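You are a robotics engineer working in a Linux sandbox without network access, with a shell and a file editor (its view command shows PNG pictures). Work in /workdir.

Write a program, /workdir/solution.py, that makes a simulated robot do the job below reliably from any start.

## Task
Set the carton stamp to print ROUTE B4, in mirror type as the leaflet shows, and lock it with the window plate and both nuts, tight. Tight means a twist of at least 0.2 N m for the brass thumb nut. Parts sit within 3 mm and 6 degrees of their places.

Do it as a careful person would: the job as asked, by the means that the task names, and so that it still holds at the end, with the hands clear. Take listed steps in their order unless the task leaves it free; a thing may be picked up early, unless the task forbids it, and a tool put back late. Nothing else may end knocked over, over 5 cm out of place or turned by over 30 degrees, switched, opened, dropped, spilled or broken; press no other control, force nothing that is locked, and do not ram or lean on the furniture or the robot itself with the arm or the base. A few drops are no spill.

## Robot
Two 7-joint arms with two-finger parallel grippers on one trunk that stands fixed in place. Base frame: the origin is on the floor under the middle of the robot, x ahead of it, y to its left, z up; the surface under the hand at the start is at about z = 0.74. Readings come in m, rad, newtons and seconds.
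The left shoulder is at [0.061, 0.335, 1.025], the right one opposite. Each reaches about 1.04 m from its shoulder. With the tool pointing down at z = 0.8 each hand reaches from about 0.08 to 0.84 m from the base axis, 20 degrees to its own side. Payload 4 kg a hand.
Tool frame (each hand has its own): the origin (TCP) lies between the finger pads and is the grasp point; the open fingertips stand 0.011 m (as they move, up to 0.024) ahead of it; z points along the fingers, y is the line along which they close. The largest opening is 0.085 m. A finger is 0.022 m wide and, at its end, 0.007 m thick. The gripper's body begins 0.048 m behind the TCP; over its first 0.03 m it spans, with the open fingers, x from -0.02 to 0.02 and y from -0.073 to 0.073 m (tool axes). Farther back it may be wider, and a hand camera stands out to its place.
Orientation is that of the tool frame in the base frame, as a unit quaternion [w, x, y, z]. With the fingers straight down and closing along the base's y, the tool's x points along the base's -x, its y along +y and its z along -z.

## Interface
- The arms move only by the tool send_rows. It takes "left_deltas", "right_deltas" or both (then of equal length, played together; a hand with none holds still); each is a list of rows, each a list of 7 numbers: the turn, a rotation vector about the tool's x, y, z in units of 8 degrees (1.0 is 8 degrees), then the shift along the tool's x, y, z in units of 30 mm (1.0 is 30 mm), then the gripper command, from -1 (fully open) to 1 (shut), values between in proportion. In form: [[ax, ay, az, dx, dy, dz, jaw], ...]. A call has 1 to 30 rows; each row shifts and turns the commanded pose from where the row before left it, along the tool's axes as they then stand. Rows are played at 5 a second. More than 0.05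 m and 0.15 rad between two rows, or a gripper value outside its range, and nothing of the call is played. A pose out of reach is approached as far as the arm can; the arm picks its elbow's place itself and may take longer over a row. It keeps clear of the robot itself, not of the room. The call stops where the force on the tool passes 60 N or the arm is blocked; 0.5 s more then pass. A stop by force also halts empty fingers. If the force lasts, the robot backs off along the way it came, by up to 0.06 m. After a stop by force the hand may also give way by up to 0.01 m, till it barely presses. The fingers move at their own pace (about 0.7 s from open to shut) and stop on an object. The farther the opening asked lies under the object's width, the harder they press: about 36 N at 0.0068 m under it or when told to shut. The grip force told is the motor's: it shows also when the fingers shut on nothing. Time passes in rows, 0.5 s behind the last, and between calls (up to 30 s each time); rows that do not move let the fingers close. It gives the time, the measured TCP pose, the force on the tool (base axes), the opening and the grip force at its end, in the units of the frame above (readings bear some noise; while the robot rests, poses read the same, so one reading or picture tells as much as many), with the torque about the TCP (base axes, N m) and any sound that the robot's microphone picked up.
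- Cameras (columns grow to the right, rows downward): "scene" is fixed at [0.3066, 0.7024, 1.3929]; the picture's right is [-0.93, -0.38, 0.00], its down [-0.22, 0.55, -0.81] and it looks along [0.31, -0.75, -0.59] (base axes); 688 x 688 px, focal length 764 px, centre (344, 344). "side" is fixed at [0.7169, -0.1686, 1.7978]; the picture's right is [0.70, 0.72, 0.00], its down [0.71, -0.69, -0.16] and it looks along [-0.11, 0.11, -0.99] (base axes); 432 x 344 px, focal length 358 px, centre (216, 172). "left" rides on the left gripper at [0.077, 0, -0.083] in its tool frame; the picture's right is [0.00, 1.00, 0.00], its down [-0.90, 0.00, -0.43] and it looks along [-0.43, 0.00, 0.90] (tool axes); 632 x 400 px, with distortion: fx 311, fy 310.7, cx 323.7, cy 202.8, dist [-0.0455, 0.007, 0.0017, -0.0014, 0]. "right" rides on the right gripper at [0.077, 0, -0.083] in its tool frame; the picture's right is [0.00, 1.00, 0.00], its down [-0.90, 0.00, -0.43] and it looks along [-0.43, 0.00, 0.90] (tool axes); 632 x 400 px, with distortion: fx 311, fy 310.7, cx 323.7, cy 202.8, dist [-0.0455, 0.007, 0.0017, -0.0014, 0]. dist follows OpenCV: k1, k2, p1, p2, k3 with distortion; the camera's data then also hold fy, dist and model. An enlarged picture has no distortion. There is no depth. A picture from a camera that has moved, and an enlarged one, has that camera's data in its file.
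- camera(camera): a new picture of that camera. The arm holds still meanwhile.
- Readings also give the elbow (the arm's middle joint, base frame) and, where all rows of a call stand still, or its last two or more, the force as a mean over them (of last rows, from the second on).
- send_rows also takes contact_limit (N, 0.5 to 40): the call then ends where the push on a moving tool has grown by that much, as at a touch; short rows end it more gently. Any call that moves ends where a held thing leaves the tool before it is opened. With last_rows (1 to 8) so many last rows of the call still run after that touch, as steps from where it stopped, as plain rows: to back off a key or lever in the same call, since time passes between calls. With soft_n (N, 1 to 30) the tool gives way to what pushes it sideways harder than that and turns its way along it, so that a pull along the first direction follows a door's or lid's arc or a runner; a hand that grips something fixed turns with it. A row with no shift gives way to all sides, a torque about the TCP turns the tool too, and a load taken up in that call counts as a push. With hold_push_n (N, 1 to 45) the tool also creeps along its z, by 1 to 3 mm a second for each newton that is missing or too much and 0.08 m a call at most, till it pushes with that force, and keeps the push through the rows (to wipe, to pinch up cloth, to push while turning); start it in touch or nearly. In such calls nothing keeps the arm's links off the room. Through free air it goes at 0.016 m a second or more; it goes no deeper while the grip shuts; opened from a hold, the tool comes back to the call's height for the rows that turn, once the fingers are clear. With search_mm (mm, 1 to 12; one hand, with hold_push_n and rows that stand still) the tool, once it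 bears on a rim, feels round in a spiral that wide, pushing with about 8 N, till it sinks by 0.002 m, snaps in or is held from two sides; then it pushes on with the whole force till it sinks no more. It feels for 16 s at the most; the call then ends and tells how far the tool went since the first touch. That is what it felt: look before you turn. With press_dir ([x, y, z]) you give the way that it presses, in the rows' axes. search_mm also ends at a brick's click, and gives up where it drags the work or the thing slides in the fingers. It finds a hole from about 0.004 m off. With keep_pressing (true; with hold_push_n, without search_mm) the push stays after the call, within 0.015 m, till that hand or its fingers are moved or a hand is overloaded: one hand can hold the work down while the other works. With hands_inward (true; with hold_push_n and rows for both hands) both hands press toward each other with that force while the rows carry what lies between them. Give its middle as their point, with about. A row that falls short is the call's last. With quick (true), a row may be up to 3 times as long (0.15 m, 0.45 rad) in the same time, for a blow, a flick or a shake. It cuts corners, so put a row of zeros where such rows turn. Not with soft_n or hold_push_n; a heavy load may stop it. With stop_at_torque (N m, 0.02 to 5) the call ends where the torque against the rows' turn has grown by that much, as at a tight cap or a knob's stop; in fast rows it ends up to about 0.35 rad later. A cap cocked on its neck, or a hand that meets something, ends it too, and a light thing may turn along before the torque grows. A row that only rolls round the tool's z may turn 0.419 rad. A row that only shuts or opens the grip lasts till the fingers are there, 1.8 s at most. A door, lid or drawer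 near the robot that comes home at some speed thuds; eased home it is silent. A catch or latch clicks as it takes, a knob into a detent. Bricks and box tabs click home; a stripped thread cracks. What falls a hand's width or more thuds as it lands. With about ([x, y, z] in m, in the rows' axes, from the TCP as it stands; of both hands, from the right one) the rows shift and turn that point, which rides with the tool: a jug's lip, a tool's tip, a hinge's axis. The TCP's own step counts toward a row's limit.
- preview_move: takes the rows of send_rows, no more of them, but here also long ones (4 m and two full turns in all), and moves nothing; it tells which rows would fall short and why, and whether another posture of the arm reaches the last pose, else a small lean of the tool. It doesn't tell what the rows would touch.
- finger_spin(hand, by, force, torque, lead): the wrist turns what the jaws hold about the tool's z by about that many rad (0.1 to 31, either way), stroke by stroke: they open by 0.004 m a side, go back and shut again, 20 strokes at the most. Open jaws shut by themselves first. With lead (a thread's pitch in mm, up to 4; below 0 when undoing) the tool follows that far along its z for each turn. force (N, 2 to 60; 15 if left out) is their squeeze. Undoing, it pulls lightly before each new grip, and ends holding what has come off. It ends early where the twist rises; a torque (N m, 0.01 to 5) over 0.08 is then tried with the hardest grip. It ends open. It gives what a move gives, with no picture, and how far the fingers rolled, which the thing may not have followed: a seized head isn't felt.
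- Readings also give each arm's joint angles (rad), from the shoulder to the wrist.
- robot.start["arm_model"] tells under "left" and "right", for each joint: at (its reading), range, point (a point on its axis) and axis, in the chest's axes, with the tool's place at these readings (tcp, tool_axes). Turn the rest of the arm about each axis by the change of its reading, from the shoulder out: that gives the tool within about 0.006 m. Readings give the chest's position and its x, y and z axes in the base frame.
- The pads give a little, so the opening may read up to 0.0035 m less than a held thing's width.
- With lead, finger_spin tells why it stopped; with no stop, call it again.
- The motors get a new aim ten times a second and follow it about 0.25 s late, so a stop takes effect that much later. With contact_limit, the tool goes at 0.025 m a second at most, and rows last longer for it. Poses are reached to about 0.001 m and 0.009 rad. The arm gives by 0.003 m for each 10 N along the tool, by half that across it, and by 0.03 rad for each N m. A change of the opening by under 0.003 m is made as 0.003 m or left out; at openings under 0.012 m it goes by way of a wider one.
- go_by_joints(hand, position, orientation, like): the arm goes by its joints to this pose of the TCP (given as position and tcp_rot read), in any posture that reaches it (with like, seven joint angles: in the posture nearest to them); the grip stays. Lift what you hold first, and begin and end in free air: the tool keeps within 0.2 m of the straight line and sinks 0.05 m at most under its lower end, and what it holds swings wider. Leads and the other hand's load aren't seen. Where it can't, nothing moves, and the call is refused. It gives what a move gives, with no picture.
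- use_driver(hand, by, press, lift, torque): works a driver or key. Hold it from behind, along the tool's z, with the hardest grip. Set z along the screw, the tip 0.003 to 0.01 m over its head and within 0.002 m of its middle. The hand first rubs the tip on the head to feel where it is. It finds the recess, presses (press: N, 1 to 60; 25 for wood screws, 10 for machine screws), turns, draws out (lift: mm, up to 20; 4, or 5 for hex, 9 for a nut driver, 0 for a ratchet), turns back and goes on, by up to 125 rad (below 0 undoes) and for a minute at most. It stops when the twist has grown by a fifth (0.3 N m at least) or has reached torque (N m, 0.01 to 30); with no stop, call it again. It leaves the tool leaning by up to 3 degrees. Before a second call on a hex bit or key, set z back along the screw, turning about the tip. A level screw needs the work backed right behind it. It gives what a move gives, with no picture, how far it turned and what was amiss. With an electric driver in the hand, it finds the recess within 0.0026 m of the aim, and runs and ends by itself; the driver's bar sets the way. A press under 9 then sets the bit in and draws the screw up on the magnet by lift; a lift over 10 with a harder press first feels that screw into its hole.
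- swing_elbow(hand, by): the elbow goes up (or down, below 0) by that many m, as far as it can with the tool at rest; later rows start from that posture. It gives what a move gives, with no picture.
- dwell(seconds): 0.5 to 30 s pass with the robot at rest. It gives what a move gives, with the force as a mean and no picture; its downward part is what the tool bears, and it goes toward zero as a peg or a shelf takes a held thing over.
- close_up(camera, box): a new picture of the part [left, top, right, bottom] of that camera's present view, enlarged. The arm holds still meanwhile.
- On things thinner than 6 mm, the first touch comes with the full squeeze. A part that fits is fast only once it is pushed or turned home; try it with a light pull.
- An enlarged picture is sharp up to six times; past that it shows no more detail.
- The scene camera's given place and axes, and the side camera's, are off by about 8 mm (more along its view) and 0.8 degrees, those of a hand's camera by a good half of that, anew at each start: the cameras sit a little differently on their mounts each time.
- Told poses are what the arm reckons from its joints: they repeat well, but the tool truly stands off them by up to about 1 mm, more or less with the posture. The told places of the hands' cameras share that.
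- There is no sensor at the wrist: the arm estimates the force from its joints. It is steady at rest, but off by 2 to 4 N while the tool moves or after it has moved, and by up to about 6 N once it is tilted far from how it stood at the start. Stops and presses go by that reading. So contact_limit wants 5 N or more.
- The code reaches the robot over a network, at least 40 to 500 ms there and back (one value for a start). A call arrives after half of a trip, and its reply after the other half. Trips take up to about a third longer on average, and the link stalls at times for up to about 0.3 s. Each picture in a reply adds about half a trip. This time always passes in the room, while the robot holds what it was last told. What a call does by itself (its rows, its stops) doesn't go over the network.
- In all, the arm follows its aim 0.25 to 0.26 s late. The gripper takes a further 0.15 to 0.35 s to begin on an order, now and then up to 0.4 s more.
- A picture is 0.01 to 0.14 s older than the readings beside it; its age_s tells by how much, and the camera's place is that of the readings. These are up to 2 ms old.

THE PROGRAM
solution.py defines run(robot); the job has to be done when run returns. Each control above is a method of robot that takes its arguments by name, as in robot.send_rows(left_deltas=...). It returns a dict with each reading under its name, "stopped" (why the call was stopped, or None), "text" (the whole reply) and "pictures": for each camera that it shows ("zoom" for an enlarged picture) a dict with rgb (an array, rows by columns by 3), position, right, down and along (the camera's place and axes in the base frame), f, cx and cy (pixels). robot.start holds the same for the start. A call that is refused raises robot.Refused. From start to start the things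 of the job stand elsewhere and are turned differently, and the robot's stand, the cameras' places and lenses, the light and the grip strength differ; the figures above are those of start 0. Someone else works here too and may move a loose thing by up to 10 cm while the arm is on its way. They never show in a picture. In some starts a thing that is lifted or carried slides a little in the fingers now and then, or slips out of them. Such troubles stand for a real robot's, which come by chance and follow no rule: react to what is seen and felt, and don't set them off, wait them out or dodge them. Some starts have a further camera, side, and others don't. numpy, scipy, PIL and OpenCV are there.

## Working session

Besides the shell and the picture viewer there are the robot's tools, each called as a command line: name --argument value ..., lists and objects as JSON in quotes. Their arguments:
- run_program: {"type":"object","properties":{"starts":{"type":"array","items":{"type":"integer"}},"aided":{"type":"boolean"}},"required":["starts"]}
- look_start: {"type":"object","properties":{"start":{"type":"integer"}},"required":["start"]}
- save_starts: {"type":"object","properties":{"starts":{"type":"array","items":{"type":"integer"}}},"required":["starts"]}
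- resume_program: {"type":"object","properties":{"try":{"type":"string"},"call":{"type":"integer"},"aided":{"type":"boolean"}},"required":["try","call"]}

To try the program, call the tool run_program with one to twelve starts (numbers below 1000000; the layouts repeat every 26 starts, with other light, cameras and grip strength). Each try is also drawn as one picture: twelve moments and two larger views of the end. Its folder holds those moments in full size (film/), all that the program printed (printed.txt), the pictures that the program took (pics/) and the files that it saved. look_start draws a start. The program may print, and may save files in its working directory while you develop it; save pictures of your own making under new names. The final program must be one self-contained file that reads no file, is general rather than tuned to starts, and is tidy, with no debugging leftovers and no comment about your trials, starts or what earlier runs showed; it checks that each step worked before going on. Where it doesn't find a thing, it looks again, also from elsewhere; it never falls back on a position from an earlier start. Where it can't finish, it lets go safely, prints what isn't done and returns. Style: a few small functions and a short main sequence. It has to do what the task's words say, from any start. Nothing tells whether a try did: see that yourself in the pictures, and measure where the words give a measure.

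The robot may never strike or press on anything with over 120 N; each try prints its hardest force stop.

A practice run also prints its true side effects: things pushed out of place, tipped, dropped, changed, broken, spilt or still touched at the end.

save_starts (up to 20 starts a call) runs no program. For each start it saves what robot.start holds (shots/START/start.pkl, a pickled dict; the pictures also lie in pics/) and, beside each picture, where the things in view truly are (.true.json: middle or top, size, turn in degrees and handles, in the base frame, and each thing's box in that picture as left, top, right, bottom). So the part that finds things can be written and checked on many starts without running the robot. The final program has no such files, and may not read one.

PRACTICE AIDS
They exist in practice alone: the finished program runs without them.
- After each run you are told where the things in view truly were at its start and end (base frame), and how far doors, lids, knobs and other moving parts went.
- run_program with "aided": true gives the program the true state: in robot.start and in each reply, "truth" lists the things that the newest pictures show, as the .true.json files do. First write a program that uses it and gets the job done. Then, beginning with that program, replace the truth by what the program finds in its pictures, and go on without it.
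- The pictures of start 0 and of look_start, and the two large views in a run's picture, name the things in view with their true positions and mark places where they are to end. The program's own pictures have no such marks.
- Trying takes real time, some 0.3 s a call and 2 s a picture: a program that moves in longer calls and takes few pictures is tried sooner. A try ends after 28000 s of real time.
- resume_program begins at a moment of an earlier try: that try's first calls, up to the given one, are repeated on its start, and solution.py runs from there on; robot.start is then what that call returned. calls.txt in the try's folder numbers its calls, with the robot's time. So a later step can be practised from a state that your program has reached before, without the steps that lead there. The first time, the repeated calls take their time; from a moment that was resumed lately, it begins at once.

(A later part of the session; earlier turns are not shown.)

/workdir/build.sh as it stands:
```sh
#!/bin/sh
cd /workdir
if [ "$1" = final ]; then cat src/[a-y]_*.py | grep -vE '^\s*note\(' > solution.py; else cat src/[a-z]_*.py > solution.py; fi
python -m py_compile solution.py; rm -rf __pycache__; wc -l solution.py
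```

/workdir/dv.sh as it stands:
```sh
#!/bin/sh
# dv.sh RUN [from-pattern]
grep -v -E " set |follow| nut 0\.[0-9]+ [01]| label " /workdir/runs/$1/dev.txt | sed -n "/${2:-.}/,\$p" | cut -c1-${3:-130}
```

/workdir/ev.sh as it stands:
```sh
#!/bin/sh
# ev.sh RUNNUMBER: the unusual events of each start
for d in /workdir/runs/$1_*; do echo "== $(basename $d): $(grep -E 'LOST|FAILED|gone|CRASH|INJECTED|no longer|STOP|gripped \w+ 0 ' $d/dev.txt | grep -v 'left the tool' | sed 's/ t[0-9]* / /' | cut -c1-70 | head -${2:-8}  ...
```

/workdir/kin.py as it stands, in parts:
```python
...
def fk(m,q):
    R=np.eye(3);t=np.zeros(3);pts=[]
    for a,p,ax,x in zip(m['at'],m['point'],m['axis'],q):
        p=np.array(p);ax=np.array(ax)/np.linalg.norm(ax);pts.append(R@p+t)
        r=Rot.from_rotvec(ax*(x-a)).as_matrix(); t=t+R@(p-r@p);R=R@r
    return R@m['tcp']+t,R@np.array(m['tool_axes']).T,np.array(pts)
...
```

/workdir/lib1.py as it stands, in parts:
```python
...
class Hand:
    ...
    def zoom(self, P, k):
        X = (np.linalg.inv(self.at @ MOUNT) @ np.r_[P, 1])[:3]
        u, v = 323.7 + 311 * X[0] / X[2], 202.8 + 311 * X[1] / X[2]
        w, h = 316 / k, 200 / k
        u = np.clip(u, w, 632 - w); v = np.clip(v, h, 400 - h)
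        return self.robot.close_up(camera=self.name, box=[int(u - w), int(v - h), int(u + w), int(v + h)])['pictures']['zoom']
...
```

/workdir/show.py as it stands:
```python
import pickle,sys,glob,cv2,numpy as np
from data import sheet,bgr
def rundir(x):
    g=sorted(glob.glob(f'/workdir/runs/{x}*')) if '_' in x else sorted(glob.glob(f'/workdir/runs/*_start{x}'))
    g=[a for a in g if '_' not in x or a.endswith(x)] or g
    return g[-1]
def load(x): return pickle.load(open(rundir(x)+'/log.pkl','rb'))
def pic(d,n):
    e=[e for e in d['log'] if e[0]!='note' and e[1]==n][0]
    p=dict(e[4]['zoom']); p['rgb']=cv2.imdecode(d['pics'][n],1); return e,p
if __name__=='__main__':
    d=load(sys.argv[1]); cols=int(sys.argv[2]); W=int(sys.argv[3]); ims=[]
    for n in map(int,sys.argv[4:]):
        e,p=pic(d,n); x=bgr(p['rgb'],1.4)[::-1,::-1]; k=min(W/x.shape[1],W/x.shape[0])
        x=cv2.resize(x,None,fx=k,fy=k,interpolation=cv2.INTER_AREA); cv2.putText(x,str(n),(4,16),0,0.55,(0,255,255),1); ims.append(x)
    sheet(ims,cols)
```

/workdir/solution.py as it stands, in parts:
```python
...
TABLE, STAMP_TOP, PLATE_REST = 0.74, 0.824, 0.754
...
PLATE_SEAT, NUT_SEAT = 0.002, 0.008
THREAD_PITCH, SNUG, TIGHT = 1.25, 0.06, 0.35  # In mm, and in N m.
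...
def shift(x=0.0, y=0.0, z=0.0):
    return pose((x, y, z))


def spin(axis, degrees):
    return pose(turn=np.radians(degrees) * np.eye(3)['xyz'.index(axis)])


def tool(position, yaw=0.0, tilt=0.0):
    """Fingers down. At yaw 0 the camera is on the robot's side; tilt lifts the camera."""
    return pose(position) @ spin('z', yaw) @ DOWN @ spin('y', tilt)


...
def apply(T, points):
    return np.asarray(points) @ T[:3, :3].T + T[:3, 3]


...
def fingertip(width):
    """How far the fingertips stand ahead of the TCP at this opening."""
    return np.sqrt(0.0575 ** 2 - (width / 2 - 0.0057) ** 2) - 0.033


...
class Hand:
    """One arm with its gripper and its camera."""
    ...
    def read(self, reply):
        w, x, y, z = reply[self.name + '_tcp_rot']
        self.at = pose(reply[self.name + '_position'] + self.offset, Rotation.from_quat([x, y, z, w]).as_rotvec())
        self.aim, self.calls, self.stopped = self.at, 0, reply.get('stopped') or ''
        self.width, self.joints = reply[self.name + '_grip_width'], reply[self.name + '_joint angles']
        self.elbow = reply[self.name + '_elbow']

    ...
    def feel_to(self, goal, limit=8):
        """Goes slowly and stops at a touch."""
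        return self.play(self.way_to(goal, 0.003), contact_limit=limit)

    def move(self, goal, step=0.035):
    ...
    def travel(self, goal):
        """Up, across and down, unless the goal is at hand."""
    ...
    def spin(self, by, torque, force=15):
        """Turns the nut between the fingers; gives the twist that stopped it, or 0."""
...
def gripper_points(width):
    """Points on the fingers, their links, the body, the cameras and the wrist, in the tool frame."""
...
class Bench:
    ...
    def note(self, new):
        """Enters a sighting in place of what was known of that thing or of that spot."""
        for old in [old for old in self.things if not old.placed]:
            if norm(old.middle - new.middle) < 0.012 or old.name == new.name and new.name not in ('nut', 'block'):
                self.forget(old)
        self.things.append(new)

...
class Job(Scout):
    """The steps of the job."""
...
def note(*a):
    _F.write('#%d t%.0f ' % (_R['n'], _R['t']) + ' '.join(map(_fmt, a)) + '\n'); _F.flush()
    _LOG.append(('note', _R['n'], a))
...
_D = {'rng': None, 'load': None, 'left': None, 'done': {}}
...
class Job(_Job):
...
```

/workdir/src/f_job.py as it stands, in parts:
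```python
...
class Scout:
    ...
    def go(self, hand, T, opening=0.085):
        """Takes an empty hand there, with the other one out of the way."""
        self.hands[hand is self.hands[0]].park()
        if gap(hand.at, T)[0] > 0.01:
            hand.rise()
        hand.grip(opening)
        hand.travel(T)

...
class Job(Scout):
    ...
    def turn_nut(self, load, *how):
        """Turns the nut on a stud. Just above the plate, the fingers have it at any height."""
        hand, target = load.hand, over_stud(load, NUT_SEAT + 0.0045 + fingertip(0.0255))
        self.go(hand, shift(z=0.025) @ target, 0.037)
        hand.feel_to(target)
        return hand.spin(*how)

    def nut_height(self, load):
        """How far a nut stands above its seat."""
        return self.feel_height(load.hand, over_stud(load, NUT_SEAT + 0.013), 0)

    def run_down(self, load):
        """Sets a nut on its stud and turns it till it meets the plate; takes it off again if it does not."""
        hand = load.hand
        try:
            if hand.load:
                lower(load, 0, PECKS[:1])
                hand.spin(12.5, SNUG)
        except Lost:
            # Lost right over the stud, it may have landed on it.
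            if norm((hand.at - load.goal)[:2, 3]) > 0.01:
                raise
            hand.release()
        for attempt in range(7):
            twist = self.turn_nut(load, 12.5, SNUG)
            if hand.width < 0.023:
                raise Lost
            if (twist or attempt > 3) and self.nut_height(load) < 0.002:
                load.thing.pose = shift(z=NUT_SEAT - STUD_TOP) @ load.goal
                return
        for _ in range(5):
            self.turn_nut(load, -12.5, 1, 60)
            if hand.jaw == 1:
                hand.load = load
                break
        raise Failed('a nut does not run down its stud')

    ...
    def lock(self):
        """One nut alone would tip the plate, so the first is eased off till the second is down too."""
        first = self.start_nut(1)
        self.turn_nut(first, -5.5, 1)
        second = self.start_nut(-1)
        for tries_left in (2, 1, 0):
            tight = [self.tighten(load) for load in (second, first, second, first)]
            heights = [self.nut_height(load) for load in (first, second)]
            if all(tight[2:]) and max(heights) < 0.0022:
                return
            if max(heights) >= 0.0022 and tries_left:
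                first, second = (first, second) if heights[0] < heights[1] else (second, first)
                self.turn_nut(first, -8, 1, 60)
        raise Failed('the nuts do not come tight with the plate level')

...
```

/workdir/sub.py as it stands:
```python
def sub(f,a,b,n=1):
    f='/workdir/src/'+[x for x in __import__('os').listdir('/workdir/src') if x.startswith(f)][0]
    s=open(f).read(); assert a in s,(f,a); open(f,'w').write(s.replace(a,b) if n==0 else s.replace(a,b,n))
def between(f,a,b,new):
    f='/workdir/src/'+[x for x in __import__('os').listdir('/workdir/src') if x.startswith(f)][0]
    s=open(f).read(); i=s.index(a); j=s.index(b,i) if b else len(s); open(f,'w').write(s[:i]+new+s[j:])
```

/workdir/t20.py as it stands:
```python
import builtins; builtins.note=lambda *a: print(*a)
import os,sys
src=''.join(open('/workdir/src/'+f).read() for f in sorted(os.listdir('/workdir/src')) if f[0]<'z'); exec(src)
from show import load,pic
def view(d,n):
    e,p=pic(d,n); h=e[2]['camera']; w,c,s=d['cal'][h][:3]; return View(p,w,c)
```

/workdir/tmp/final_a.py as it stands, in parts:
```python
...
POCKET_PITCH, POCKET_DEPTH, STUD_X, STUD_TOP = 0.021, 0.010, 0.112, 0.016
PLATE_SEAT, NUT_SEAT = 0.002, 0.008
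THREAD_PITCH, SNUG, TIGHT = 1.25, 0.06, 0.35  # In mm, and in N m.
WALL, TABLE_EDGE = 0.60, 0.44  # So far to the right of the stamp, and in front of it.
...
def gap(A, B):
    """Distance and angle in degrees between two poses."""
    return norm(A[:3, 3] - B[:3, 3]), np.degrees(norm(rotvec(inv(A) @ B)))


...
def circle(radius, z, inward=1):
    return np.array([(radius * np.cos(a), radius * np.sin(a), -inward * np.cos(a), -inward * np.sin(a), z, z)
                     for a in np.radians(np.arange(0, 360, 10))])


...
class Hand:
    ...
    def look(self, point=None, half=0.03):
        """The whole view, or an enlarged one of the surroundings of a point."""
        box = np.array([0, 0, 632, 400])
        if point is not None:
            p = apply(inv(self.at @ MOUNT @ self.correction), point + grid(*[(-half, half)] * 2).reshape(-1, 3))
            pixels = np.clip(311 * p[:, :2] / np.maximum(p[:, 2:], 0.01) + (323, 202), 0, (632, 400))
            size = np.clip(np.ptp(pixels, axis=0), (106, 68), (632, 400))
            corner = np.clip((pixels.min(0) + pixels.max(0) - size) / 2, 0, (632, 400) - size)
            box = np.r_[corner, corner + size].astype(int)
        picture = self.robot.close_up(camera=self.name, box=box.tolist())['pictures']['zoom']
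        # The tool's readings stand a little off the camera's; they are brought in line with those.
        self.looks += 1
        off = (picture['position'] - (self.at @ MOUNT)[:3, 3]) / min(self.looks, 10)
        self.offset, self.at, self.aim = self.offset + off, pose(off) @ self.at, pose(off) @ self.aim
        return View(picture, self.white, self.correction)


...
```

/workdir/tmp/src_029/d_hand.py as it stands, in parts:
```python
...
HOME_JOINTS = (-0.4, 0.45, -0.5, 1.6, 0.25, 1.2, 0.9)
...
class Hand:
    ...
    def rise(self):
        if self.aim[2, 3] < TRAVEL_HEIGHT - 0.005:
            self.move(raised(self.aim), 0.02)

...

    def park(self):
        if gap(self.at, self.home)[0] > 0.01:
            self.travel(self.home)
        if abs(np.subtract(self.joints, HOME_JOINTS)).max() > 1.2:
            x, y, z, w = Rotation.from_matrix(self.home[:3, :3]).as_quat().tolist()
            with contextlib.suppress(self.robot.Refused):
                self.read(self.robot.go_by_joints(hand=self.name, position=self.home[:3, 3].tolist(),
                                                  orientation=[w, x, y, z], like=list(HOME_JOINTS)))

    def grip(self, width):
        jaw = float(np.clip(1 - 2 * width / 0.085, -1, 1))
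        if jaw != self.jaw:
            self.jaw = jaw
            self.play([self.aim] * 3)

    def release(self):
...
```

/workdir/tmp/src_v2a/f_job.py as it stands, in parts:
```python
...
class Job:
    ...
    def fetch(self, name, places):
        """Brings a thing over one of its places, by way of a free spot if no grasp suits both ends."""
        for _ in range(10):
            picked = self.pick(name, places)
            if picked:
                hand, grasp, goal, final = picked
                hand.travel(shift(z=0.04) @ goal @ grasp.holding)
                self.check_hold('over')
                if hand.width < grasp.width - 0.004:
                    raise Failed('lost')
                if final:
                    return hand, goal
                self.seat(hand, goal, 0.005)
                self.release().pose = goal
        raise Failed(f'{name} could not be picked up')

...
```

resume_program --try "runs/031_start4023" --call 329

```text
start 4023: the program ran to its end; ended at 617 s after 5 calls; force stops 0; side effects: none; picture: runs/033_start4023/film.png
truly, at the start (base frame, m): letter r block middle [0.664, 0.343, 0.758], turned -71.0 degrees; letter o block middle [0.491, -0.092, 0.758], turned -122.0 degrees; letter u block middle [0.741, -0.304, 0.758], turned -27.0 degrees; letter t block middle [0.573, 0.039, 0.758], turned -169.0 degrees; letter e block middle [0.754, -0.223, 0.758], turned -32.0 degrees; letter b block middle [0.816, 0.32, 0.758], turned 98.0 degrees; figure four block middle [0.523, -0.247, 0.758], turned 123.0 degrees; window plate middle [0.794, 0.025, 0.757], turned -89.0 degrees; brass thumb nut middle [0.563, -0.088, 0.746], turned 60.0 degrees; brass thumb nut middle [0.505, 0.144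, 0.746], turned -88.0 degrees; figure seven block middle [0.635, -0.24, 0.758], turned -95.0 degrees; carton stamp middle [0.665, 0.02, 0.795], turned -90.0 degrees
truly, at the end (base frame, m): letter r block middle [0.665, -0.043, 0.832], turned -90.0 degrees; letter o block middle [0.664, -0.022, 0.832], turned -90.0 degrees; letter u block middle [0.665, -0.001, 0.832], turned -90.0 degrees; letter t block middle [0.665, 0.021, 0.832], turned -90.0 degrees; letter e block middle [0.665, 0.041, 0.832], turned -90.0 degrees; letter b block middle [0.664, 0.062, 0.832], turned -90.0 degrees; figure four block middle [0.664, 0.084, 0.832], turned -89.0 degrees; window plate middle [0.665, 0.021, 0.829], turned -90.0 degrees; brass thumb nut middle [0.665, -0.092, 0.846], turned 64.0 degrees; brass thumb nut middle [0.505, 0.144, 0.746], turned -88.0 degrees; carton stamp middle [0.665, 0.02, 0.795], turned -90.0 degrees; figure seven block middle [0.635, -0.24, 0.758], turned -95.0 degrees; black thumb nut middle [0.575, 0.532, 0.746], turned 90.0 degrees; leaflet middle [0.965, 0.05, 0.873], turned -88.0 degrees; figure two block middle [0.675, 0.22, 0.758], turned -96.0 degrees; black thumb nut middle [0.575, 0.59, 0.746], turned 90.0 degrees
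right [ 0.6659 -0.0916  0.8663] 0.11454651292288738 0.0245 t: 604.7
left_position: [0.4222, 0.3903, 0.9813]
left_tcp_rot: [-0.001, -0.707, 0.707, 0.001]
left_ft_force: [-0.8, 0.0, 0.0]
left_torque: [0.24, -0.13, 0.17]
left_grip_width: 0.0541
left_grasp_force: 0.1
left_joint angles: [-0.414, 0.23, -0.3, 1.829, 0.075, 1.096, 1.658]
left_elbow: [0.1439, 0.373, 1.435]
right_position: [0.6659, -0.0916, 0.8663]
right_tcp_rot: [0.0, 0.925, 0.381, -0.001]
right_ft_force: [1.9, 1.0, 1.8]
right_torque: [0.05, 0.14, 0.02]
right_grip_width: 0.0245
right_grasp_force: 36.2
right_joint angles: [0.356, 0.979, -0.047, 0.864, 0.042, 1.3, 0.387]
right_elbow: [0.3888, -0
t: 616.0
left_position: [0.4222, 0.3903, 0.9813]
left_tcp_rot: [-0.001, -0.707, 0.707, 0.001]
left_ft_force: [-0.8, -0.1, 0.0]
left_mean force: [-0.83, -0.08, 0.07]
left_torque: [0.26, -0.13, 0.17]
left_grip_width: 0.0541
left_grasp_force: 0.0
left_joint angles: [-0.414, 0.23, -0.3, 1.829, 0.075, 1.096, 1.658]
left_elbow: [0.1439, 0.373, 1.435]
right_position: [0.6659, -0.0916, 0.8663]
right_tcp_rot: [0.0, 0.928, 0.374, -0.001]
right_ft_force: [0.9, 0.4, 1.4]
right_mean force: [0.96, 0.51, 1.42]
right_torque: [0.08, 0.03, 0.3]
right_grip_width: 0.0372
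right_grasp_force: 0.0
right_joint angles: [0.356, 0.979, -0.045, 0.864, 0.038, 1.302, 0.374]
right_elbow: [0.3888, -0.2131, 1.2601]
chest pos
```

```bash
cd /workdir; ls runs/033_start4023/pics | tail -8; python - <<'E'
import cv2,glob,numpy as np
fs=sorted(glob.glob('/workdir/runs/033_start4023/pics/*zoom.png'))[-3:]
cv2.imwrite('/workdir/m.png',np.hstack([cv2.resize(cv2.imread(f),(520,376)) for f in fs]))
E
python - <<'E'
import pickle,numpy as np
d=pickle.load(open('/workdir/runs/029_start3000/log.pkl','rb'))
for e in d['log']:
    if e[0]=='finger_spin': print(e[2],e[3]['right_position'],e[3]['right_torque'],e[3]['text'][-300:].replace('\n',' | ')); break
E
```

```text
377_zoom.json
377_zoom.png
379_zoom.json
379_zoom.png
381_zoom.json
381_zoom.png
{'hand': 'right', 'by': 12.5, 'lead': 1.25, 'torque': 0.06, 'force': 15} [0.6645, -0.0917, 0.8635] [0.05, -0.12, 0.01] 12, 0.01] | right_grip_width: 0.0387 | right_grasp_force: 0.0 | right_joint angles: [0.553, 0.998, 0.501, 0.895, -0.44, 1.333, -2.45] | right_elbow: [0.3659, -0.148, 1.25] | chest position: [-0.0001, 0.0, 1.0248] | chest axes: [[1.0, 0.0, 0.0], [0.0, 1.0, 0.0], [0.0, 0.0, 1.0]] | fingers rolled: 12.497 | strokes: 5
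```

View /workdir/m.png

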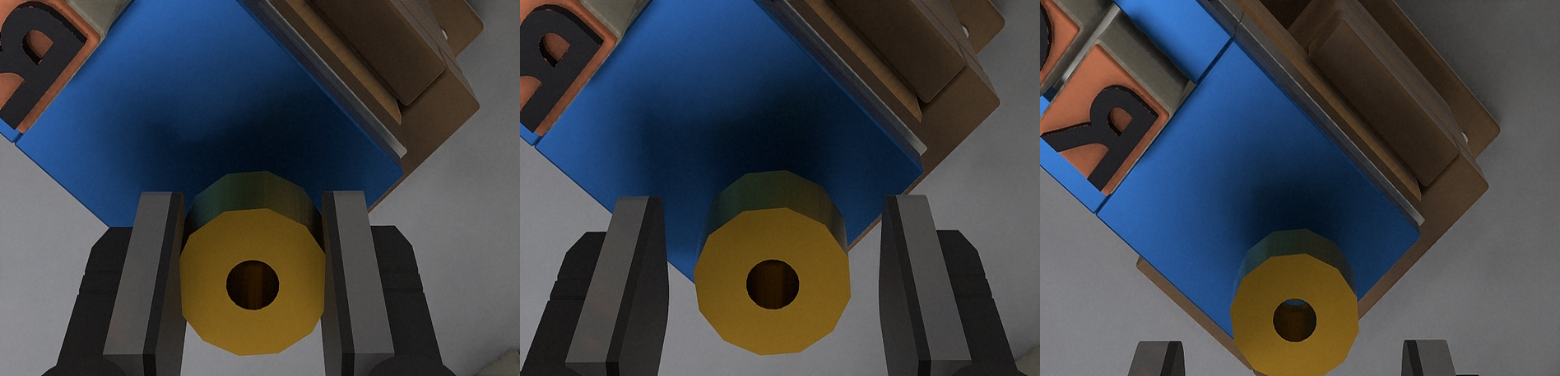

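```bash
cd /workdir; ./build.sh >/dev/null; cat >> solution.py <<'E'

def run(robot):
    np.set_printoptions(precision=4, suppress=True, linewidth=200)
    robot.start['pictures'] = {h: {'rgb': np.ones((2, 2, 3))} for h in ('left', 'right')}
    hand = Hand(robot, 'right'); hand.jaw = 1
    def spin_(by, torque, force=15):
        t = robot.dwell(seconds=0.5)['t']
        r = robot.finger_spin(hand=hand.name, by=by, lead=THREAD_PITCH, torque=torque, force=force); hand.read(r)
        print(by, torque, force, 'rolled', r['fingers rolled'], 'strokes', r.get('strokes'), 'dt %.0f' % (r['t'] - t), r['stopped'], 'M', r['right_torque'], 'z', r['right_position'][2], 'q7', r['right_joint angles'][6])
        hand.jaw = 1 - 2 * hand.width / 0.085
    spin_(12.5, SNUG)
    here = hand.at.copy(); here[2, 3] = STAMP_TOP + NUT_SEAT + 0.0045 + fingertip(0.0255)
    for k in range(4):
        hand.move(shift(z=0.025) @ here); hand.feel_to(here)
        spin_(12.5, SNUG)
E
```

```text
(no output)
```

resume_program --try "runs/031_start4023" --call 329

```text
start 4023: the program ran to its end; ended at 857 s after 24 calls; force stops 0; side effects: none; picture: runs/034_start4023/film.png
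truly, at the start (base frame, m): letter r block middle [0.664, 0.343, 0.758], turned -71.0 degrees; letter o block middle [0.491, -0.092, 0.758], turned -122.0 degrees; letter u block middle [0.741, -0.304, 0.758], turned -27.0 degrees; letter t block middle [0.573, 0.039, 0.758], turned -169.0 degrees; letter e block middle [0.754, -0.223, 0.758], turned -32.0 degrees; letter b block middle [0.816, 0.32, 0.758], turned 98.0 degrees; figure four block middle [0.523, -0.247, 0.758], turned 123.0 degrees; window plate middle [0.794, 0.025, 0.757], turned -89.0 degrees; brass thumb nut middle [0.563, -0.088, 0.746], turned 60.0 degrees; brass thumb nut middle [0.505, 0.144, 0.746], turned -88.0 degrees; figure seven block middle [0.635, -0.24, 0.758], turned -95.0 degrees; carton stamp middle [0.665, 0.02, 0.795], turned -90.0 degrees
truly, at the end (base frame, m): letter r block middle [0.665, -0.044, 0.832], turned -89.0 degrees; letter o block middle [0.664, -0.023, 0.832], turned -90.0 degrees; letter u block middle [0.664, -0.001, 0.832], turned -90.0 degrees; letter t block middle [0.665, 0.02, 0.832], turned -90.0 degrees; letter e block middle [0.664, 0.04, 0.832], turned -90.0 degrees; letter b block middle [0.664, 0.061, 0.832], turned -90.0 degrees; figure four block middle [0.664, 0.083, 0.832], turned -90.0 degrees; window plate middle [0.664, 0.019, 0.831], turned -90.0 degrees; brass thumb nut middle [0.664, -0.092, 0.837], turned 159.0 degrees; brass thumb nut middle [0.505, 0.144, 0.746], turned -88.0 degrees; carton stamp middle [0.664, 0.02, 0.795], turned -90.0 degrees; figure seven block middle [0.635, -0.24, 0.758], turned -95.0 degrees; black thumb nut middle [0.575, 0.532, 0.746], turned 90.0 degrees; leaflet middle [0.965, 0.05, 0.873], turned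 -88.0 degrees; figure two block middle [0.675, 0.22, 0.758], turned -96.0 degrees; letter a block middle [0.755, 0.22, 0.758], turned -88.0 degrees
12.5 0.06 15 rolled 0.14 strokes 2 dt 11 the twist at the wrist rose to the torque asked for M [0.13, 0.12, 0.24] z 0.8663 q7 0.286
12.5 0.06 15 rolled 12.497 strokes 5 dt 60 None M [0.05, -0.24, 0.27] z 0.8588 q7 -2.545
12.5 0.06 15 rolled 12.497 strokes 5 dt 55 None M [0.36, 0.08, -0.03] z 0.8584 q7 -2.559
12.5 0.06 15 rolled 12.497 strokes 5 dt 58 None M [0.37, 0.36, 0.24] z 0.858 q7 -2.557
12.5 0.06 15 rolled 4.433 strokes 4 dt 30 the twist at the wrist rose to the torque asked for M [0.13, 0.16, 0.01] z 0.8612 q7 -0.106
```

```bash
cd /workdir; python - <<'E'
from sub import *
between('d',"    def park(self):","    def grip(self, width):",'''    def park(self):
        """Goes home; by its joints where the wrist has flipped over or the straight way does not lead there."""
        self.rise()
        if gap(self.at, self.home)[0] > 0.01 and self.joints[5] > 0:
            with contextlib.suppress(Failed):
                self.move(self.home)
        if gap(self.at, self.home)[0] > 0.01 or abs(np.subtract(self.joints, HOME_JOINTS)).max() > 1.2:
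            x, y, z, w = Rotation.from_matrix(self.home[:3, :3]).as_quat().tolist()
            with contextlib.suppress(self.robot.Refused):
                self.read(self.robot.go_by_joints(hand=self.name, position=self.home[:3, 3].tolist(),
                                                  orientation=[w, x, y, z], like=list(HOME_JOINTS)))
        if gap(self.at, self.home)[0] > 0.01:
            self.move(self.home)

''')
sub('f',"""        self.hands[hand is self.hands[0]].park()
""","""        self.hands[hand is self.hands[0]].park()
        if hand.joints[5] < 0:
            hand.park()
""")
sub('f',"""        hand = load.hand
        try:
            if hand.load:""","""        hand, free_spins = load.hand, 0
        try:
            if hand.load:""")
sub('f',"""        for attempt in range(7):
            twist = self.turn_nut(load, 12.5, SNUG)
""","""        for _ in range(10):
            twist = self.turn_nut(load, 12.5, SNUG)
            free_spins += not twist
""")
sub('f',"if (twist or attempt > 3) and self.nut_height(load) < 0.002:","if (twist or free_spins > 3) and self.nut_height(load) < LEVEL:")
sub('f',"""            if all(tight[2:]) and max(heights) < 0.0022:
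                return
            if max(heights) >= 0.0022 and tries_left:
""","""            level = max(*heights, np.ptp(heights)) < LEVEL
            if level and all(tight[2:]):
                return
            if tries_left and not level:
""")
sub('a',"PLATE_SEAT, NUT_SEAT = 0.002, 0.008\n","PLATE_SEAT, NUT_SEAT, LEVEL = 0.002, 0.008, 0.0016\n")
E
grep -n "def park" -A16 src/d_hand.py; cat kin.py | head -40
```

```text
151:    def park(self):
152-        """Goes home; by its joints where the wrist has flipped over or the straight way does not lead there."""
153-        self.rise()
154-        if gap(self.at, self.home)[0] > 0.01 and self.joints[5] > 0:
155-            with contextlib.suppress(Failed):
156-                self.move(self.home)
157-        if gap(self.at, self.home)[0] > 0.01 or abs(np.subtract(self.joints, HOME_JOINTS)).max() > 1.2:
158-            x, y, z, w = Rotation.from_matrix(self.home[:3, :3]).as_quat().tolist()
159-            with contextlib.suppress(self.robot.Refused):
160-                self.read(self.robot.go_by_joints(hand=self.name, position=self.home[:3, 3].tolist(),
161-                                                  orientation=[w, x, y, z], like=list(HOME_JOINTS)))
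162-        if gap(self.at, self.home)[0] > 0.01:
163-            self.move(self.home)
164-
165-    def grip(self, width):
166-        jaw = float(np.clip(1 - 2 * width / 0.085, -1, 1))
167-        if jaw != self.jaw:
import pickle,numpy as np
from scipy.spatial.transform import Rotation as Rot
from scipy.optimize import minimize
np.set_printoptions(suppress=True,precision=4,linewidth=150)
d=pickle.load(open('shots/0/start.pkl','rb'))
def fk(m,q):
    R=np.eye(3);t=np.zeros(3);pts=[]
    for a,p,ax,x in zip(m['at'],m['point'],m['axis'],q):
        p=np.array(p);ax=np.array(ax)/np.linalg.norm(ax);pts.append(R@p+t)
        r=Rot.from_rotvec(ax*(x-a)).as_matrix(); t=t+R@(p-r@p);R=R@r
    return R@m['tcp']+t,R@np.array(m['tool_axes']).T,np.array(pts)
if __name__=='__main__':
  for h in('left','right'):
    m=d['arm_model'][h]
    p,R,pts=fk(m,[0,0,0,0.035,0,0,0]);print(p,'\n',pts,np.linalg.norm(pts[5]-pts[1]),np.linalg.norm(pts[5]-p))
    for q4 in (0.1,0.2,0.3,0.4,0.6):
        p,R,pts=fk(m,[0,1.4,0,q4,0,0,0]);print(q4,np.linalg.norm(pts[5]-[0.06,np.sign(pts[0][1])*0.33,0]))
```

```bash
cd /workdir; cat > t56.py <<'E'
from t20 import *
from kin import fk,d as D
cases=[('right',[-0.5,1.28,-1.57,2.17,-1.0,-0.7,-1.04],[-0.86,0.33,-0.89,1.83,0.28,1.11,1.45])]
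for run,h in (('022_start53','right'),('022_start53','left'),('023_start113','right'),('028_start2024','left')):
    for e in load(run)['log']:
        if e[0]=='send_rows' and e[3][h+'_joint angles'][5]<0 and e[3][h+'_position'][2]>0.925:
            cases.append((h,e[3][h+'_joint angles'],[-0.6,0.3,-0.6,1.83,0.2,1.1,1.5])); break
for h,a,b in cases:
    m=D['arm_model'][h]; low=[];ys=[];xs=[]
    for k in np.linspace(0,1,30):
        p,R,pts=fk(m,np.array(a)*(1-k)+np.array(b)*k); T=np.eye(4); T[:3,:3]=R; T[:3,3]=p+(0,0,1.025)
        P=apply(T,gripper_points(0.04)); low.append(P[:,2].min()); xs.append(P[:,0].max()); ys.append(abs(np.r_[pts[:,1],P[:,1]]).max())
    print(h,np.round(a,1),'lowest %.3f  xmax %.2f  |y|max %.2f (start %.2f)'%(min(low),max(xs),max(ys),ys[0]))
E
python t56.py; ./build.sh >/dev/null; cat >> solution.py <<'E'

def run(robot):
    np.set_printoptions(precision=2, suppress=True, linewidth=200)
    robot.start['pictures'] = {h: {'rgb': np.ones((2, 2, 3))} for h in ('left', 'right')}
    class Loud:
        start, Refused = robot.start, robot.Refused
        def __getattr__(self, name):
            def g(**k):
                r = getattr(robot, name)(**k)
                print(name, r['t'], np.array(r['right_position']), 'q', np.array(r['right_joint angles']), 'elbow', np.array(r['right_elbow']), np.round(r['right_ft_force']), (r.get('stopped') or '')[:150])
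                return r
            return g
    hand = Hand(Loud(), 'right'); hand.stamp = shift(0.665, -0.08, STAMP_TOP) @ spin('z', -90); hand.jaw = 1 - 2 * hand.width / 0.085
    hand.park()
    hand.travel(tool((0.67, -0.17, 1.06), 180, 25))
E
```

```text
right [-0.5  1.3 -1.6  2.2 -1.  -0.7 -1. ] lowest 0.899  xmax 0.60  |y|max 0.54 (start 0.53)
right [ 0.7  0.6 -0.   1.8 -0.5 -0.1  3. ] lowest 0.890  xmax 0.60  |y|max 0.43 (start 0.33)
left [ 0.7  0.8  0.3  1.4  2.  -1.  -1.4] lowest 0.907  xmax 0.82  |y|max 0.45 (start 0.33)
```

resume_program --try "runs/031_start4025" --call 364

```text
start 4025: the program ran to its end; ended at 705 s after 4 calls; force stops 0; side effects: none; picture: runs/035_start4025/film.png
truly, at the start (base frame, m): letter r block middle [0.526, 0.208, 0.758], turned 42.0 degrees; letter o block middle [0.497, 0.043, 0.758], turned 2.0 degrees; letter u block middle [0.456, -0.13, 0.758], turned 103.0 degrees; letter t block middle [0.747, -0.095, 0.758], turned 2.0 degrees; letter e block middle [0.811, -0.249, 0.758], turned -19.0 degrees; letter b block middle [0.748, 0.188, 0.758], turned 132.0 degrees; figure four block middle [0.544, -0.197, 0.758], turned -176.0 degrees; window plate middle [0.795, -0.08, 0.757], turned -90.0 degrees; brass thumb nut middle [0.428, 0.069, 0.746], turned 161.0 degrees; brass thumb nut middle [0.506, -0.148, 0.746], turned 124.0 degrees; figure two block middle [0.675, 0.12, 0.758], turned -96.0 degrees; letter a block middle [0.755, 0.12, 0.758], turned -88.0 degrees; carton stamp middle [0.665, -0.08, 0.795], turned -90.0 degrees; arch post middle [0.77, 0.358, 0.817], turned 90.0 degrees; black thumb nut middle [0.575, 0.432, 0.746], turned 90.0 degrees; black thumb nut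 middle [0.633, 0.432, 0.746], turned 90.0 degrees
truly, at the end (base frame, m): letter r block middle [0.666, -0.143, 0.832], turned -90.0 degrees; letter o block middle [0.665, -0.122, 0.832], turned -90.0 degrees; letter u block middle [0.665, -0.1, 0.832], turned -90.0 degrees; letter t block middle [0.665, -0.08, 0.832], turned -90.0 degrees; letter e block middle [0.665, -0.059, 0.832], turned -90.0 degrees; letter b block middle [0.496, -0.025, 0.753], turned -30.0 degrees; figure four block middle [0.544, -0.197, 0.758], turned -176.0 degrees; window plate middle [0.795, -0.08, 0.757], turned -90.0 degrees; brass thumb nut middle [0.428, 0.069, 0.746], turned 161.0 degrees; brass thumb nut middle [0.506, -0.148, 0.746], turned 124.0 degrees; carton stamp middle [0.665, -0.08, 0.795], turned -90.0 degrees; black thumb nut middle [0.575, 0.432, 0.746], turned 90.0 degrees; black thumb nut middle [0.575, 0.49, 0.746], turned 90.0 degrees; black thumb nut middle [0.633, 0.432, 0.746], turned 90.0 degrees; black thumb nut middle [0.633, 0.49, 0.746], turned 90.0 degrees; figure seven block middle [0.635, -0.34, 0.758], turned -95.0 degrees
send_rows 692.3 [ 0.51 -0.    0.93] q [-0.5   1.28 -1.57  2.17 -1.   -0.7  -1.04] elbow [ 0.41 -0.53  1.15] [-2. -3.  1.] 
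go_by_joints 700.2 [ 0.42 -0.39  0.98] q [-0.88  0.34 -0.92  1.83  0.29  1.12  1.43] elbow [ 0.14 -0.44  1.42] [-2. -0.  2.] 
send_rows 702.9 [ 0.57 -0.26  1.03] q [-0.27  0.4  -0.64  1.54  0.36  1.06  0.2 ] elbow [ 0.21 -0.38  1.41] [-3. -1.  0.] 
send_rows 705.1 [ 0.67 -0.17  1.06] q [ 0.08  0.52 -0.41  1.26  0.43  1.01 -0.56] elbow [ 0.27 -0.32  1.39] [-1. -3.  2.]
```

```bash
cd /workdir; ./build.sh; cat >> solution.py <<'E'

_tn, _nh = Job.turn_nut, Job.nut_height
def _turn(self, load, *how):
    twist = _tn(self, load, *how)
    _D['turns'] = _D.get('turns', 0) + 1
    return 0.06 if _D['turns'] == 1 else twist
def _height(self, load):
    h = _nh(self, load)
    _D['hs'] = _D.get('hs', 0) + 1
    if _D['hs'] == 1: note('INJECTED high nut'); return 0
    return h
Job.turn_nut, Job.nut_height = _turn, _height
E
```

```text
1475 solution.py
```

run_program --starts '[4023,4025,4013]' --aided true

```text
start 4023: the program ran to its end; ended at 1231 s after 575 calls; force stops 0; side effects: none; picture: runs/036_start4023/film.png
truly, at the start (base frame, m): letter r block middle [0.664, 0.343, 0.758], turned -71.0 degrees; letter o block middle [0.491, -0.092, 0.758], turned -122.0 degrees; letter u block middle [0.741, -0.304, 0.758], turned -27.0 degrees; letter t block middle [0.573, 0.039, 0.758], turned -169.0 degrees; letter e block middle [0.754, -0.223, 0.758], turned -32.0 degrees; letter b block middle [0.816, 0.32, 0.758], turned 98.0 degrees; figure four block middle [0.523, -0.247, 0.758], turned 123.0 degrees; window plate middle [0.794, 0.025, 0.757], turned -89.0 degrees; brass thumb nut middle [0.563, -0.088, 0.746], turned 60.0 degrees; brass thumb nut middle [0.505, 0.144, 0.746], turned -88.0 degrees; figure seven block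 middle [0.635, -0.24, 0.758], turned -95.0 degrees; carton stamp middle [0.665, 0.02, 0.795], turned -90.0 degrees
truly, at the end (base frame, m): letter r block middle [0.665, -0.043, 0.832], turned -91.0 degrees; letter o block middle [0.665, -0.021, 0.832], turned -90.0 degrees; letter u block middle [0.665, 0.0, 0.832], turned -90.0 degrees; letter t block middle [0.665, 0.021, 0.832], turned -90.0 degrees; letter e block middle [0.665, 0.041, 0.832], turned -90.0 degrees; letter b block middle [0.665, 0.062, 0.832], turned -91.0 degrees; figure four block middle [0.665, 0.084, 0.832], turned -90.0 degrees; window plate middle [0.666, 0.021, 0.829], turned -90.0 degrees; brass thumb nut middle [0.664, -0.092, 0.842], turned 22.0 degrees; brass thumb nut middle [0.275, -0.474, 0.746], turned -111.0 degrees; black thumb nut middle [0.575, 0.532, 0.746], turned 90.0 degrees; black thumb nut middle [0.575, 0.59, 0.746], turned 90.0 degrees; black thumb nut middle [0.633, 0.532, 0.746], turned 90.0 degrees; figure seven block middle [0.635, -0.24, 0.758], turned -95.0 degrees; black thumb nut middle [0.633, 0.59, 0.746], turned 90.0 degrees; arch beam middle [0.697, 0.503, 0.748], turned -90.0 degrees
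Stopped: nut is not in sight. Not done: tightening the nuts, tidying up.

start 4025: the program ran to its end; ended at 1881 s after 908 calls; force stops 0; side effects: none; picture: runs/036_start4025/film.png
truly, at the start (base frame, m): letter r block middle [0.526, 0.208, 0.758], turned 42.0 degrees; letter o block middle [0.497, 0.043, 0.758], turned 2.0 degrees; letter u block middle [0.456, -0.13, 0.758], turned 103.0 degrees; letter t block middle [0.747, -0.095, 0.758], turned 2.0 degrees; letter e block middle [0.811, -0.249, 0.758], turned -19.0 degrees; letter b block middle [0.748, 0.188, 0.758], turned 132.0 degrees; figure four block middle [0.544, -0.197, 0.758], turned -176.0 degrees; window plate middle [0.795, -0.08, 0.757], turned -90.0 degrees; brass thumb nut middle [0.428, 0.069, 0.746], turned 161.0 degrees; brass thumb nut middle [0.506, -0.148, 0.746], turned 124.0 degrees; figure two block middle [0.675, 0.12, 0.758], turned -96.0 degrees; letter a block middle [0.755, 0.12, 0.758], turned -88.0 degrees; carton stamp middle [0.665, -0.08, 0.795], turned -90.0 degrees; arch post middle [0.77, 0.358, 0.817], turned 90.0 degrees; black thumb nut middle [0.575, 0.432, 0.746], turned 90.0 degrees; black thumb nut middle [0.633, 0.432, 0.746], turned 90.0 degrees
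truly, at the end (base frame, m): letter r block middle [0.665, -0.143, 0.832], turned -90.0 degrees; letter o block middle [0.665, -0.123, 0.832], turned -90.0 degrees; letter u block middle [0.665, -0.101, 0.832], turned -90.0 degrees; letter t block middle [0.665, -0.08, 0.832], turned -90.0 degrees; letter e block middle [0.665, -0.059, 0.832], turned -90.0 degrees; letter b block middle [0.969, 0.108, 0.752], turned -114.0 degrees; figure four block middle [0.544, -0.197, 0.758], turned -176.0 degrees; window plate middle [0.795, -0.08, 0.757], turned -90.0 degrees; brass thumb nut middle [0.428, 0.069, 0.746], turned 161.0 degrees; brass thumb nut middle [0.506, -0.148, 0.746], turned 124.0 degrees; black thumb nut middle [0.575, 0.432, 0.746], turned 90.0 degrees; black thumb nut middle [0.575, 0.49, 0.746], turned 90.0 degrees; figure seven block middle [0.635, -0.34, 0.758], turned -95.0 degrees; black thumb nut middle [0.633, 0.432, 0.746], turned 90.0 degrees; black thumb nut middle [0.633, 0.49, 0.746], turned 90.0 degrees; arch beam middle [0.697, 0.403, 0.748], turned -90.0 degrees
Stopped: B is not in sight. Not done: setting the B, setting the 4, laying the plate, tightening the nuts, tidying up.

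start 4013: the program ran to its end; ended at 2014 s after 495 calls; force stops 0; side effects: none; picture: runs/036_start4013/film.png
truly, at the start (base frame, m): letter r block middle [0.798, 0.211, 0.758], turned -103.0 degrees; letter o block middle [0.591, -0.362, 0.758], turned -168.0 degrees; letter u block middle [0.7, -0.292, 0.758], turned -169.0 degrees; letter t block middle [0.59, 0.202, 0.758], turned 102.0 degrees; letter e block middle [0.492, -0.247, 0.758], turned -91.0 degrees; letter b block middle [0.564, -0.204, 0.758], turned -8.0 degrees; figure four block middle [0.605, -0.155, 0.758], turned 176.0 degrees; window plate middle [0.795, -0.076, 0.757], turned -88.0 degrees; brass thumb nut middle [0.519, 0.006, 0.746], turned 95.0 degrees; brass thumb nut middle [0.492, 0.056, 0.746], turned 71.0 degrees; figure seven block middle [0.635, -0.34, 0.758], turned -95.0 degrees; carton stamp middle [0.665, -0.08, 0.795], turned -90.0 degrees; figure two block middle [0.675, 0.12, 0.758], turned -96.0 degrees
truly, at the end (base frame, m): letter r block middle [0.665, -0.143, 0.832], turned -91.0 degrees; letter o block middle [0.665, -0.122, 0.832], turned -90.0 degrees; letter u block middle [0.665, -0.101, 0.832], turned -90.0 degrees; letter t block middle [0.665, -0.08, 0.832], turned -91.0 degrees; letter e block middle [0.665, -0.059, 0.832], turned -90.0 degrees; letter b block middle [0.665, -0.038, 0.832], turned -90.0 degrees; figure four block middle [0.665, -0.017, 0.832], turned -90.0 degrees; window plate middle [0.665, -0.079, 0.83], turned -90.0 degrees; brass thumb nut middle [0.665, -0.192, 0.841], turned 120.0 degrees; brass thumb nut middle [0.666, 0.032, 0.837], turned -134.0 degrees; black thumb nut middle [0.575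, 0.432, 0.746], turned 90.0 degrees; black thumb nut middle [0.575, 0.49, 0.746], turned 90.0 degrees; figure seven block middle [0.635, -0.34, 0.758], turned -95.0 degrees; black thumb nut middle [0.633, 0.432, 0.746], turned 90.0 degrees; black thumb nut middle [0.633, 0.49, 0.746], turned 90.0 degrees; arch beam middle [0.697, 0.403, 0.748], turned -90.0 degrees
Stopped: the nuts do not come tight with the plate level. Not done: tightening the nuts, tidying up.
```

```bash
cd /workdir; cp tmp/final_a.py /tmp/keep.py; ./ev.sh 036 20; echo; ./dv.sh 036_start4013 "INJECTED" 150 | grep -E "spin|height|INJ|STOP"; echo; ./dv.sh 036_start4023 "INJECTED" 170 | cut -c1-170 | head -50
```

```text
== 036_start4013: #277 INJECTED high nut;
== 036_start4023: #138 LOST T [0.577 0.04  0.851];#290 INJECTED high nut;#308 LOST nut [0.504 0.144 0.9  ];#336 LOST nut [ 0.552 -0.145  0.87 ];#352 LOST nut [ 0.457 -0.081  0.849];#377 LOST nut [ 0.524 -0.035  0.93 ];#406 LOST nut [ 0.505 -0.235  0.931];#462 FAILED nut is not in sight;#518 FAILED nut is not in sight;#574 FAILED nut is not in sight;
== 036_start4025: #86 LOST R [0.554 0.125 0.93 ];#252 LOST B [0.729 0.131 0.931];#423 FAILED B is not in sight;#630 FAILED B is not in sight;#879 FAILED B is not in sight;

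#277 t675 INJECTED high nut
#282 t710 spin -5.5 1 -5.498  0.0371 61.12
#299 t802 spin 12.5 0.06 12.5  0.0392 63.45
#305 t871 spin 12.5 0.06 12.5  0.0384 57.85
#311 t946 spin 12.5 0.06 12.5  0.0371 56.95
#317 t976 spin 12.5 0.06 2.339 the twist at the wrist rose to the torque asked for 0.0371 60.35
#323 t990 height -2.067
#328 t1055 spin 7 0.35 6.545 the twist at the wrist rose to the torque asked for 0.0376 59.45
#336 t1121 spin 7 0.35 6.999  0.0368 61.62
#342 t1144 spin 7 0.35 0.035 the twist at the wrist rose to the torque asked for 0.0376 60.72
#350 t1202 spin 7 0.35 4.224 the twist at the wrist rose to the torque asked for 0.0365 60.95
#358 t1258 spin 7 0.35 3.683 the twist at the wrist rose to the torque asked for 0.0376 59.92
#364 t1271 height 2.006
#371 t1287 height -2.367
#376 t1340 spin -8 1 -7.994  0.0376 61.25
#384 t1400 spin 7 0.35 6.999  0.0376 59.92
#390 t1446 spin 7 0.35 4.573 the twist at the wrist rose to the torque asked for 0.0371 60.42
#398 t1497 spin 7 0.35 4.032 the twist at the wrist rose to the torque asked for 0.0384 60.15
#406 t1528 spin 7 0.35 0.017 the twist at the wrist rose to the torque asked for 0.0376 60.32
#414 t1605 spin 7 0.35 6.999  0.0384 59.65
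#420 t1649 spin 7 0.35 3.718 the twist at the wrist rose to the torque asked for 0.0376 60.35
#426 t1661 height -2.267
#433 t1679 height 1.606
#440 t1738 spin -8 1 -7.994  0.0376 62.05
#448 t1774 spin 7 0.35 0.506 the twist at the wrist rose to the torque asked for 0.0376 60.22
#456 t1839 spin 7 0.35 6.999  0.0387 59.35
#462 t1893 spin 7 0.35 6.999  0.0387 59.95
#470 t1926 spin 7 0.35 0.96 the twist at the wrist rose to the torque asked for 0.0384 60.02
#478 t1977 spin 7 0.35 4.014 the twist at the wrist rose to the torque asked for 0.0384 60.65
#484 t1989 height -2.067
#491 t2006 height 1.606

#290 t619 INJECTED high nut
#295 t653 spin -5.5 1 -5.498  0.036 61.62
#295 t653 plan nut left True 0.0001384 0.0255 0 0 [0.503 0.145 0.746]
#303 t665 seen nut (0.0004308 0)
#307 t673 gripped nut 0.0252 [ 0.9 -0.  -1.2]
#308 t675 STOP send_rows row 8 (left hand): the held thing left the tool; the commanded pose is now the measured on
#308 t675 LOST nut [0.504 0.144 0.9  ]
#314 t682 strays nut ([ 0.538 -0.142  0.748])
#327 t708 stray nut 0.9851 [ 0.543 -0.138  0.752] 90
#327 t708 fallen nut 1.634 [ 0.544 -0.137  0.753] 90
#327 t708 plan nut right False 11.64 0.0255 24 30 [ 0.544 -0.137  0.753]
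#335 t740 gripped nut 0.024 [-0.   0.1  0.6]
#336 t741 STOP send_rows row 6 (right hand): the held thing left the tool; the commanded pose is now the measured o
#336 t741 LOST nut [ 0.552 -0.145  0.87 ]
#343 t751 strays nut ()
#343 t751 plan nut right False 34.06 0.0255 30 90 [ 0.457 -0.093  0.747]
#351 t786 gripped nut 0.024 [-0.7  0.1 -1. ]
#352 t787 STOP send_rows row 5 (right hand): the held thing left the tool; the commanded pose is now the measured o
#352 t787 LOST nut [ 0.457 -0.081  0.849]
#359 t798 strays nut ([ 0.53  -0.046  0.748])
#367 t816 stray nut 0.985 [ 0.529 -0.049  0.752] 93.35
#367 t816 fallen nut 1.688 [ 0.529 -0.049  0.753] 90
#367 t816 plan nut right False 11.32 0.0255 36 30 [ 0.529 -0.049  0.753]
#376 t853 gripped nut 0.024 [ 0.8 -1.3  0.8]
#377 t856 STOP send_rows row 10 (right hand): the held thing left the tool; the commanded pose is now the measured 
#377 t856 LOST nut [ 0.524 -0.035  0.93 ]
#384 t866 strays nut ([ 0.496 -0.232  0.748])
#397 t890 stray nut 0.9797 [ 0.498 -0.232  0.752] 92.11
#397 t890 fallen nut 1.663 [ 0.498 -0.232  0.753] 90
#397 t890 plan nut right False 12.65 0.0255 12 30 [ 0.498 -0.232  0.753]
#405 t921 gripped nut 0.024 [-0.4 -0.1  0.1]
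#406 t923 STOP send_rows row 9 (right hand): the held thing left the tool; the commanded pose is now the measured o
#406 t923 LOST nut [ 0.505 -0.235  0.931]
#410 t929 strays nut ()
#412 t931 strays nut ()
#416 t940 strays nut ()
#418 t942 strays nut ()
#422 t951 strays nut ()
#424 t954 strays nut ()
#426 t957 strays nut ()
#430 t966 strays nut ()
#432 t969 strays nut ()
#434 t971 strays nut ()
#438 t980 strays nut ()
#440 t982 strays nut ()
#444 t991 strays nut ()
#446 t993 strays nut ()
#450 t1002 strays nut ()
#452 t1005 strays nut ()
#454 t1007 strays nut ()
```

```bash
cd /workdir; cat > t57.py <<'E'
from t20 import *
d=load('036_start4023'); P=np.array([0.275,-0.474,0.75]); tiles=[]
for e in d['log']:
    if e[0]=='close_up' and 408<=e[1]<=436 and e[2]['box']==[0,0,632,400]:
        v=view(d,e[1]); p=apply(inv(v.pose),P); px=p[:2]/p[2]*v.f+v.centre
        im=pic(d,e[1])[1]['rgb'][...,::-1].copy(); 
        if p[2]>0: cv2.circle(im,tuple(int(a) for a in px),14,(0,0,255),2)
        cv2.putText(im,'%d %s'%(e[1],e[2]['camera']),(5,25),0,0.8,(0,255,255),2); tiles.append(cv2.resize(im,(420,266)))
while len(tiles)%4: tiles.append(tiles[0]*0)
cv2.imwrite('m.png',np.vstack([np.hstack(tiles[i:i+4]) for i in range(0,len(tiles),4)]))
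E
python t57.py
```

```text
(no output)
```

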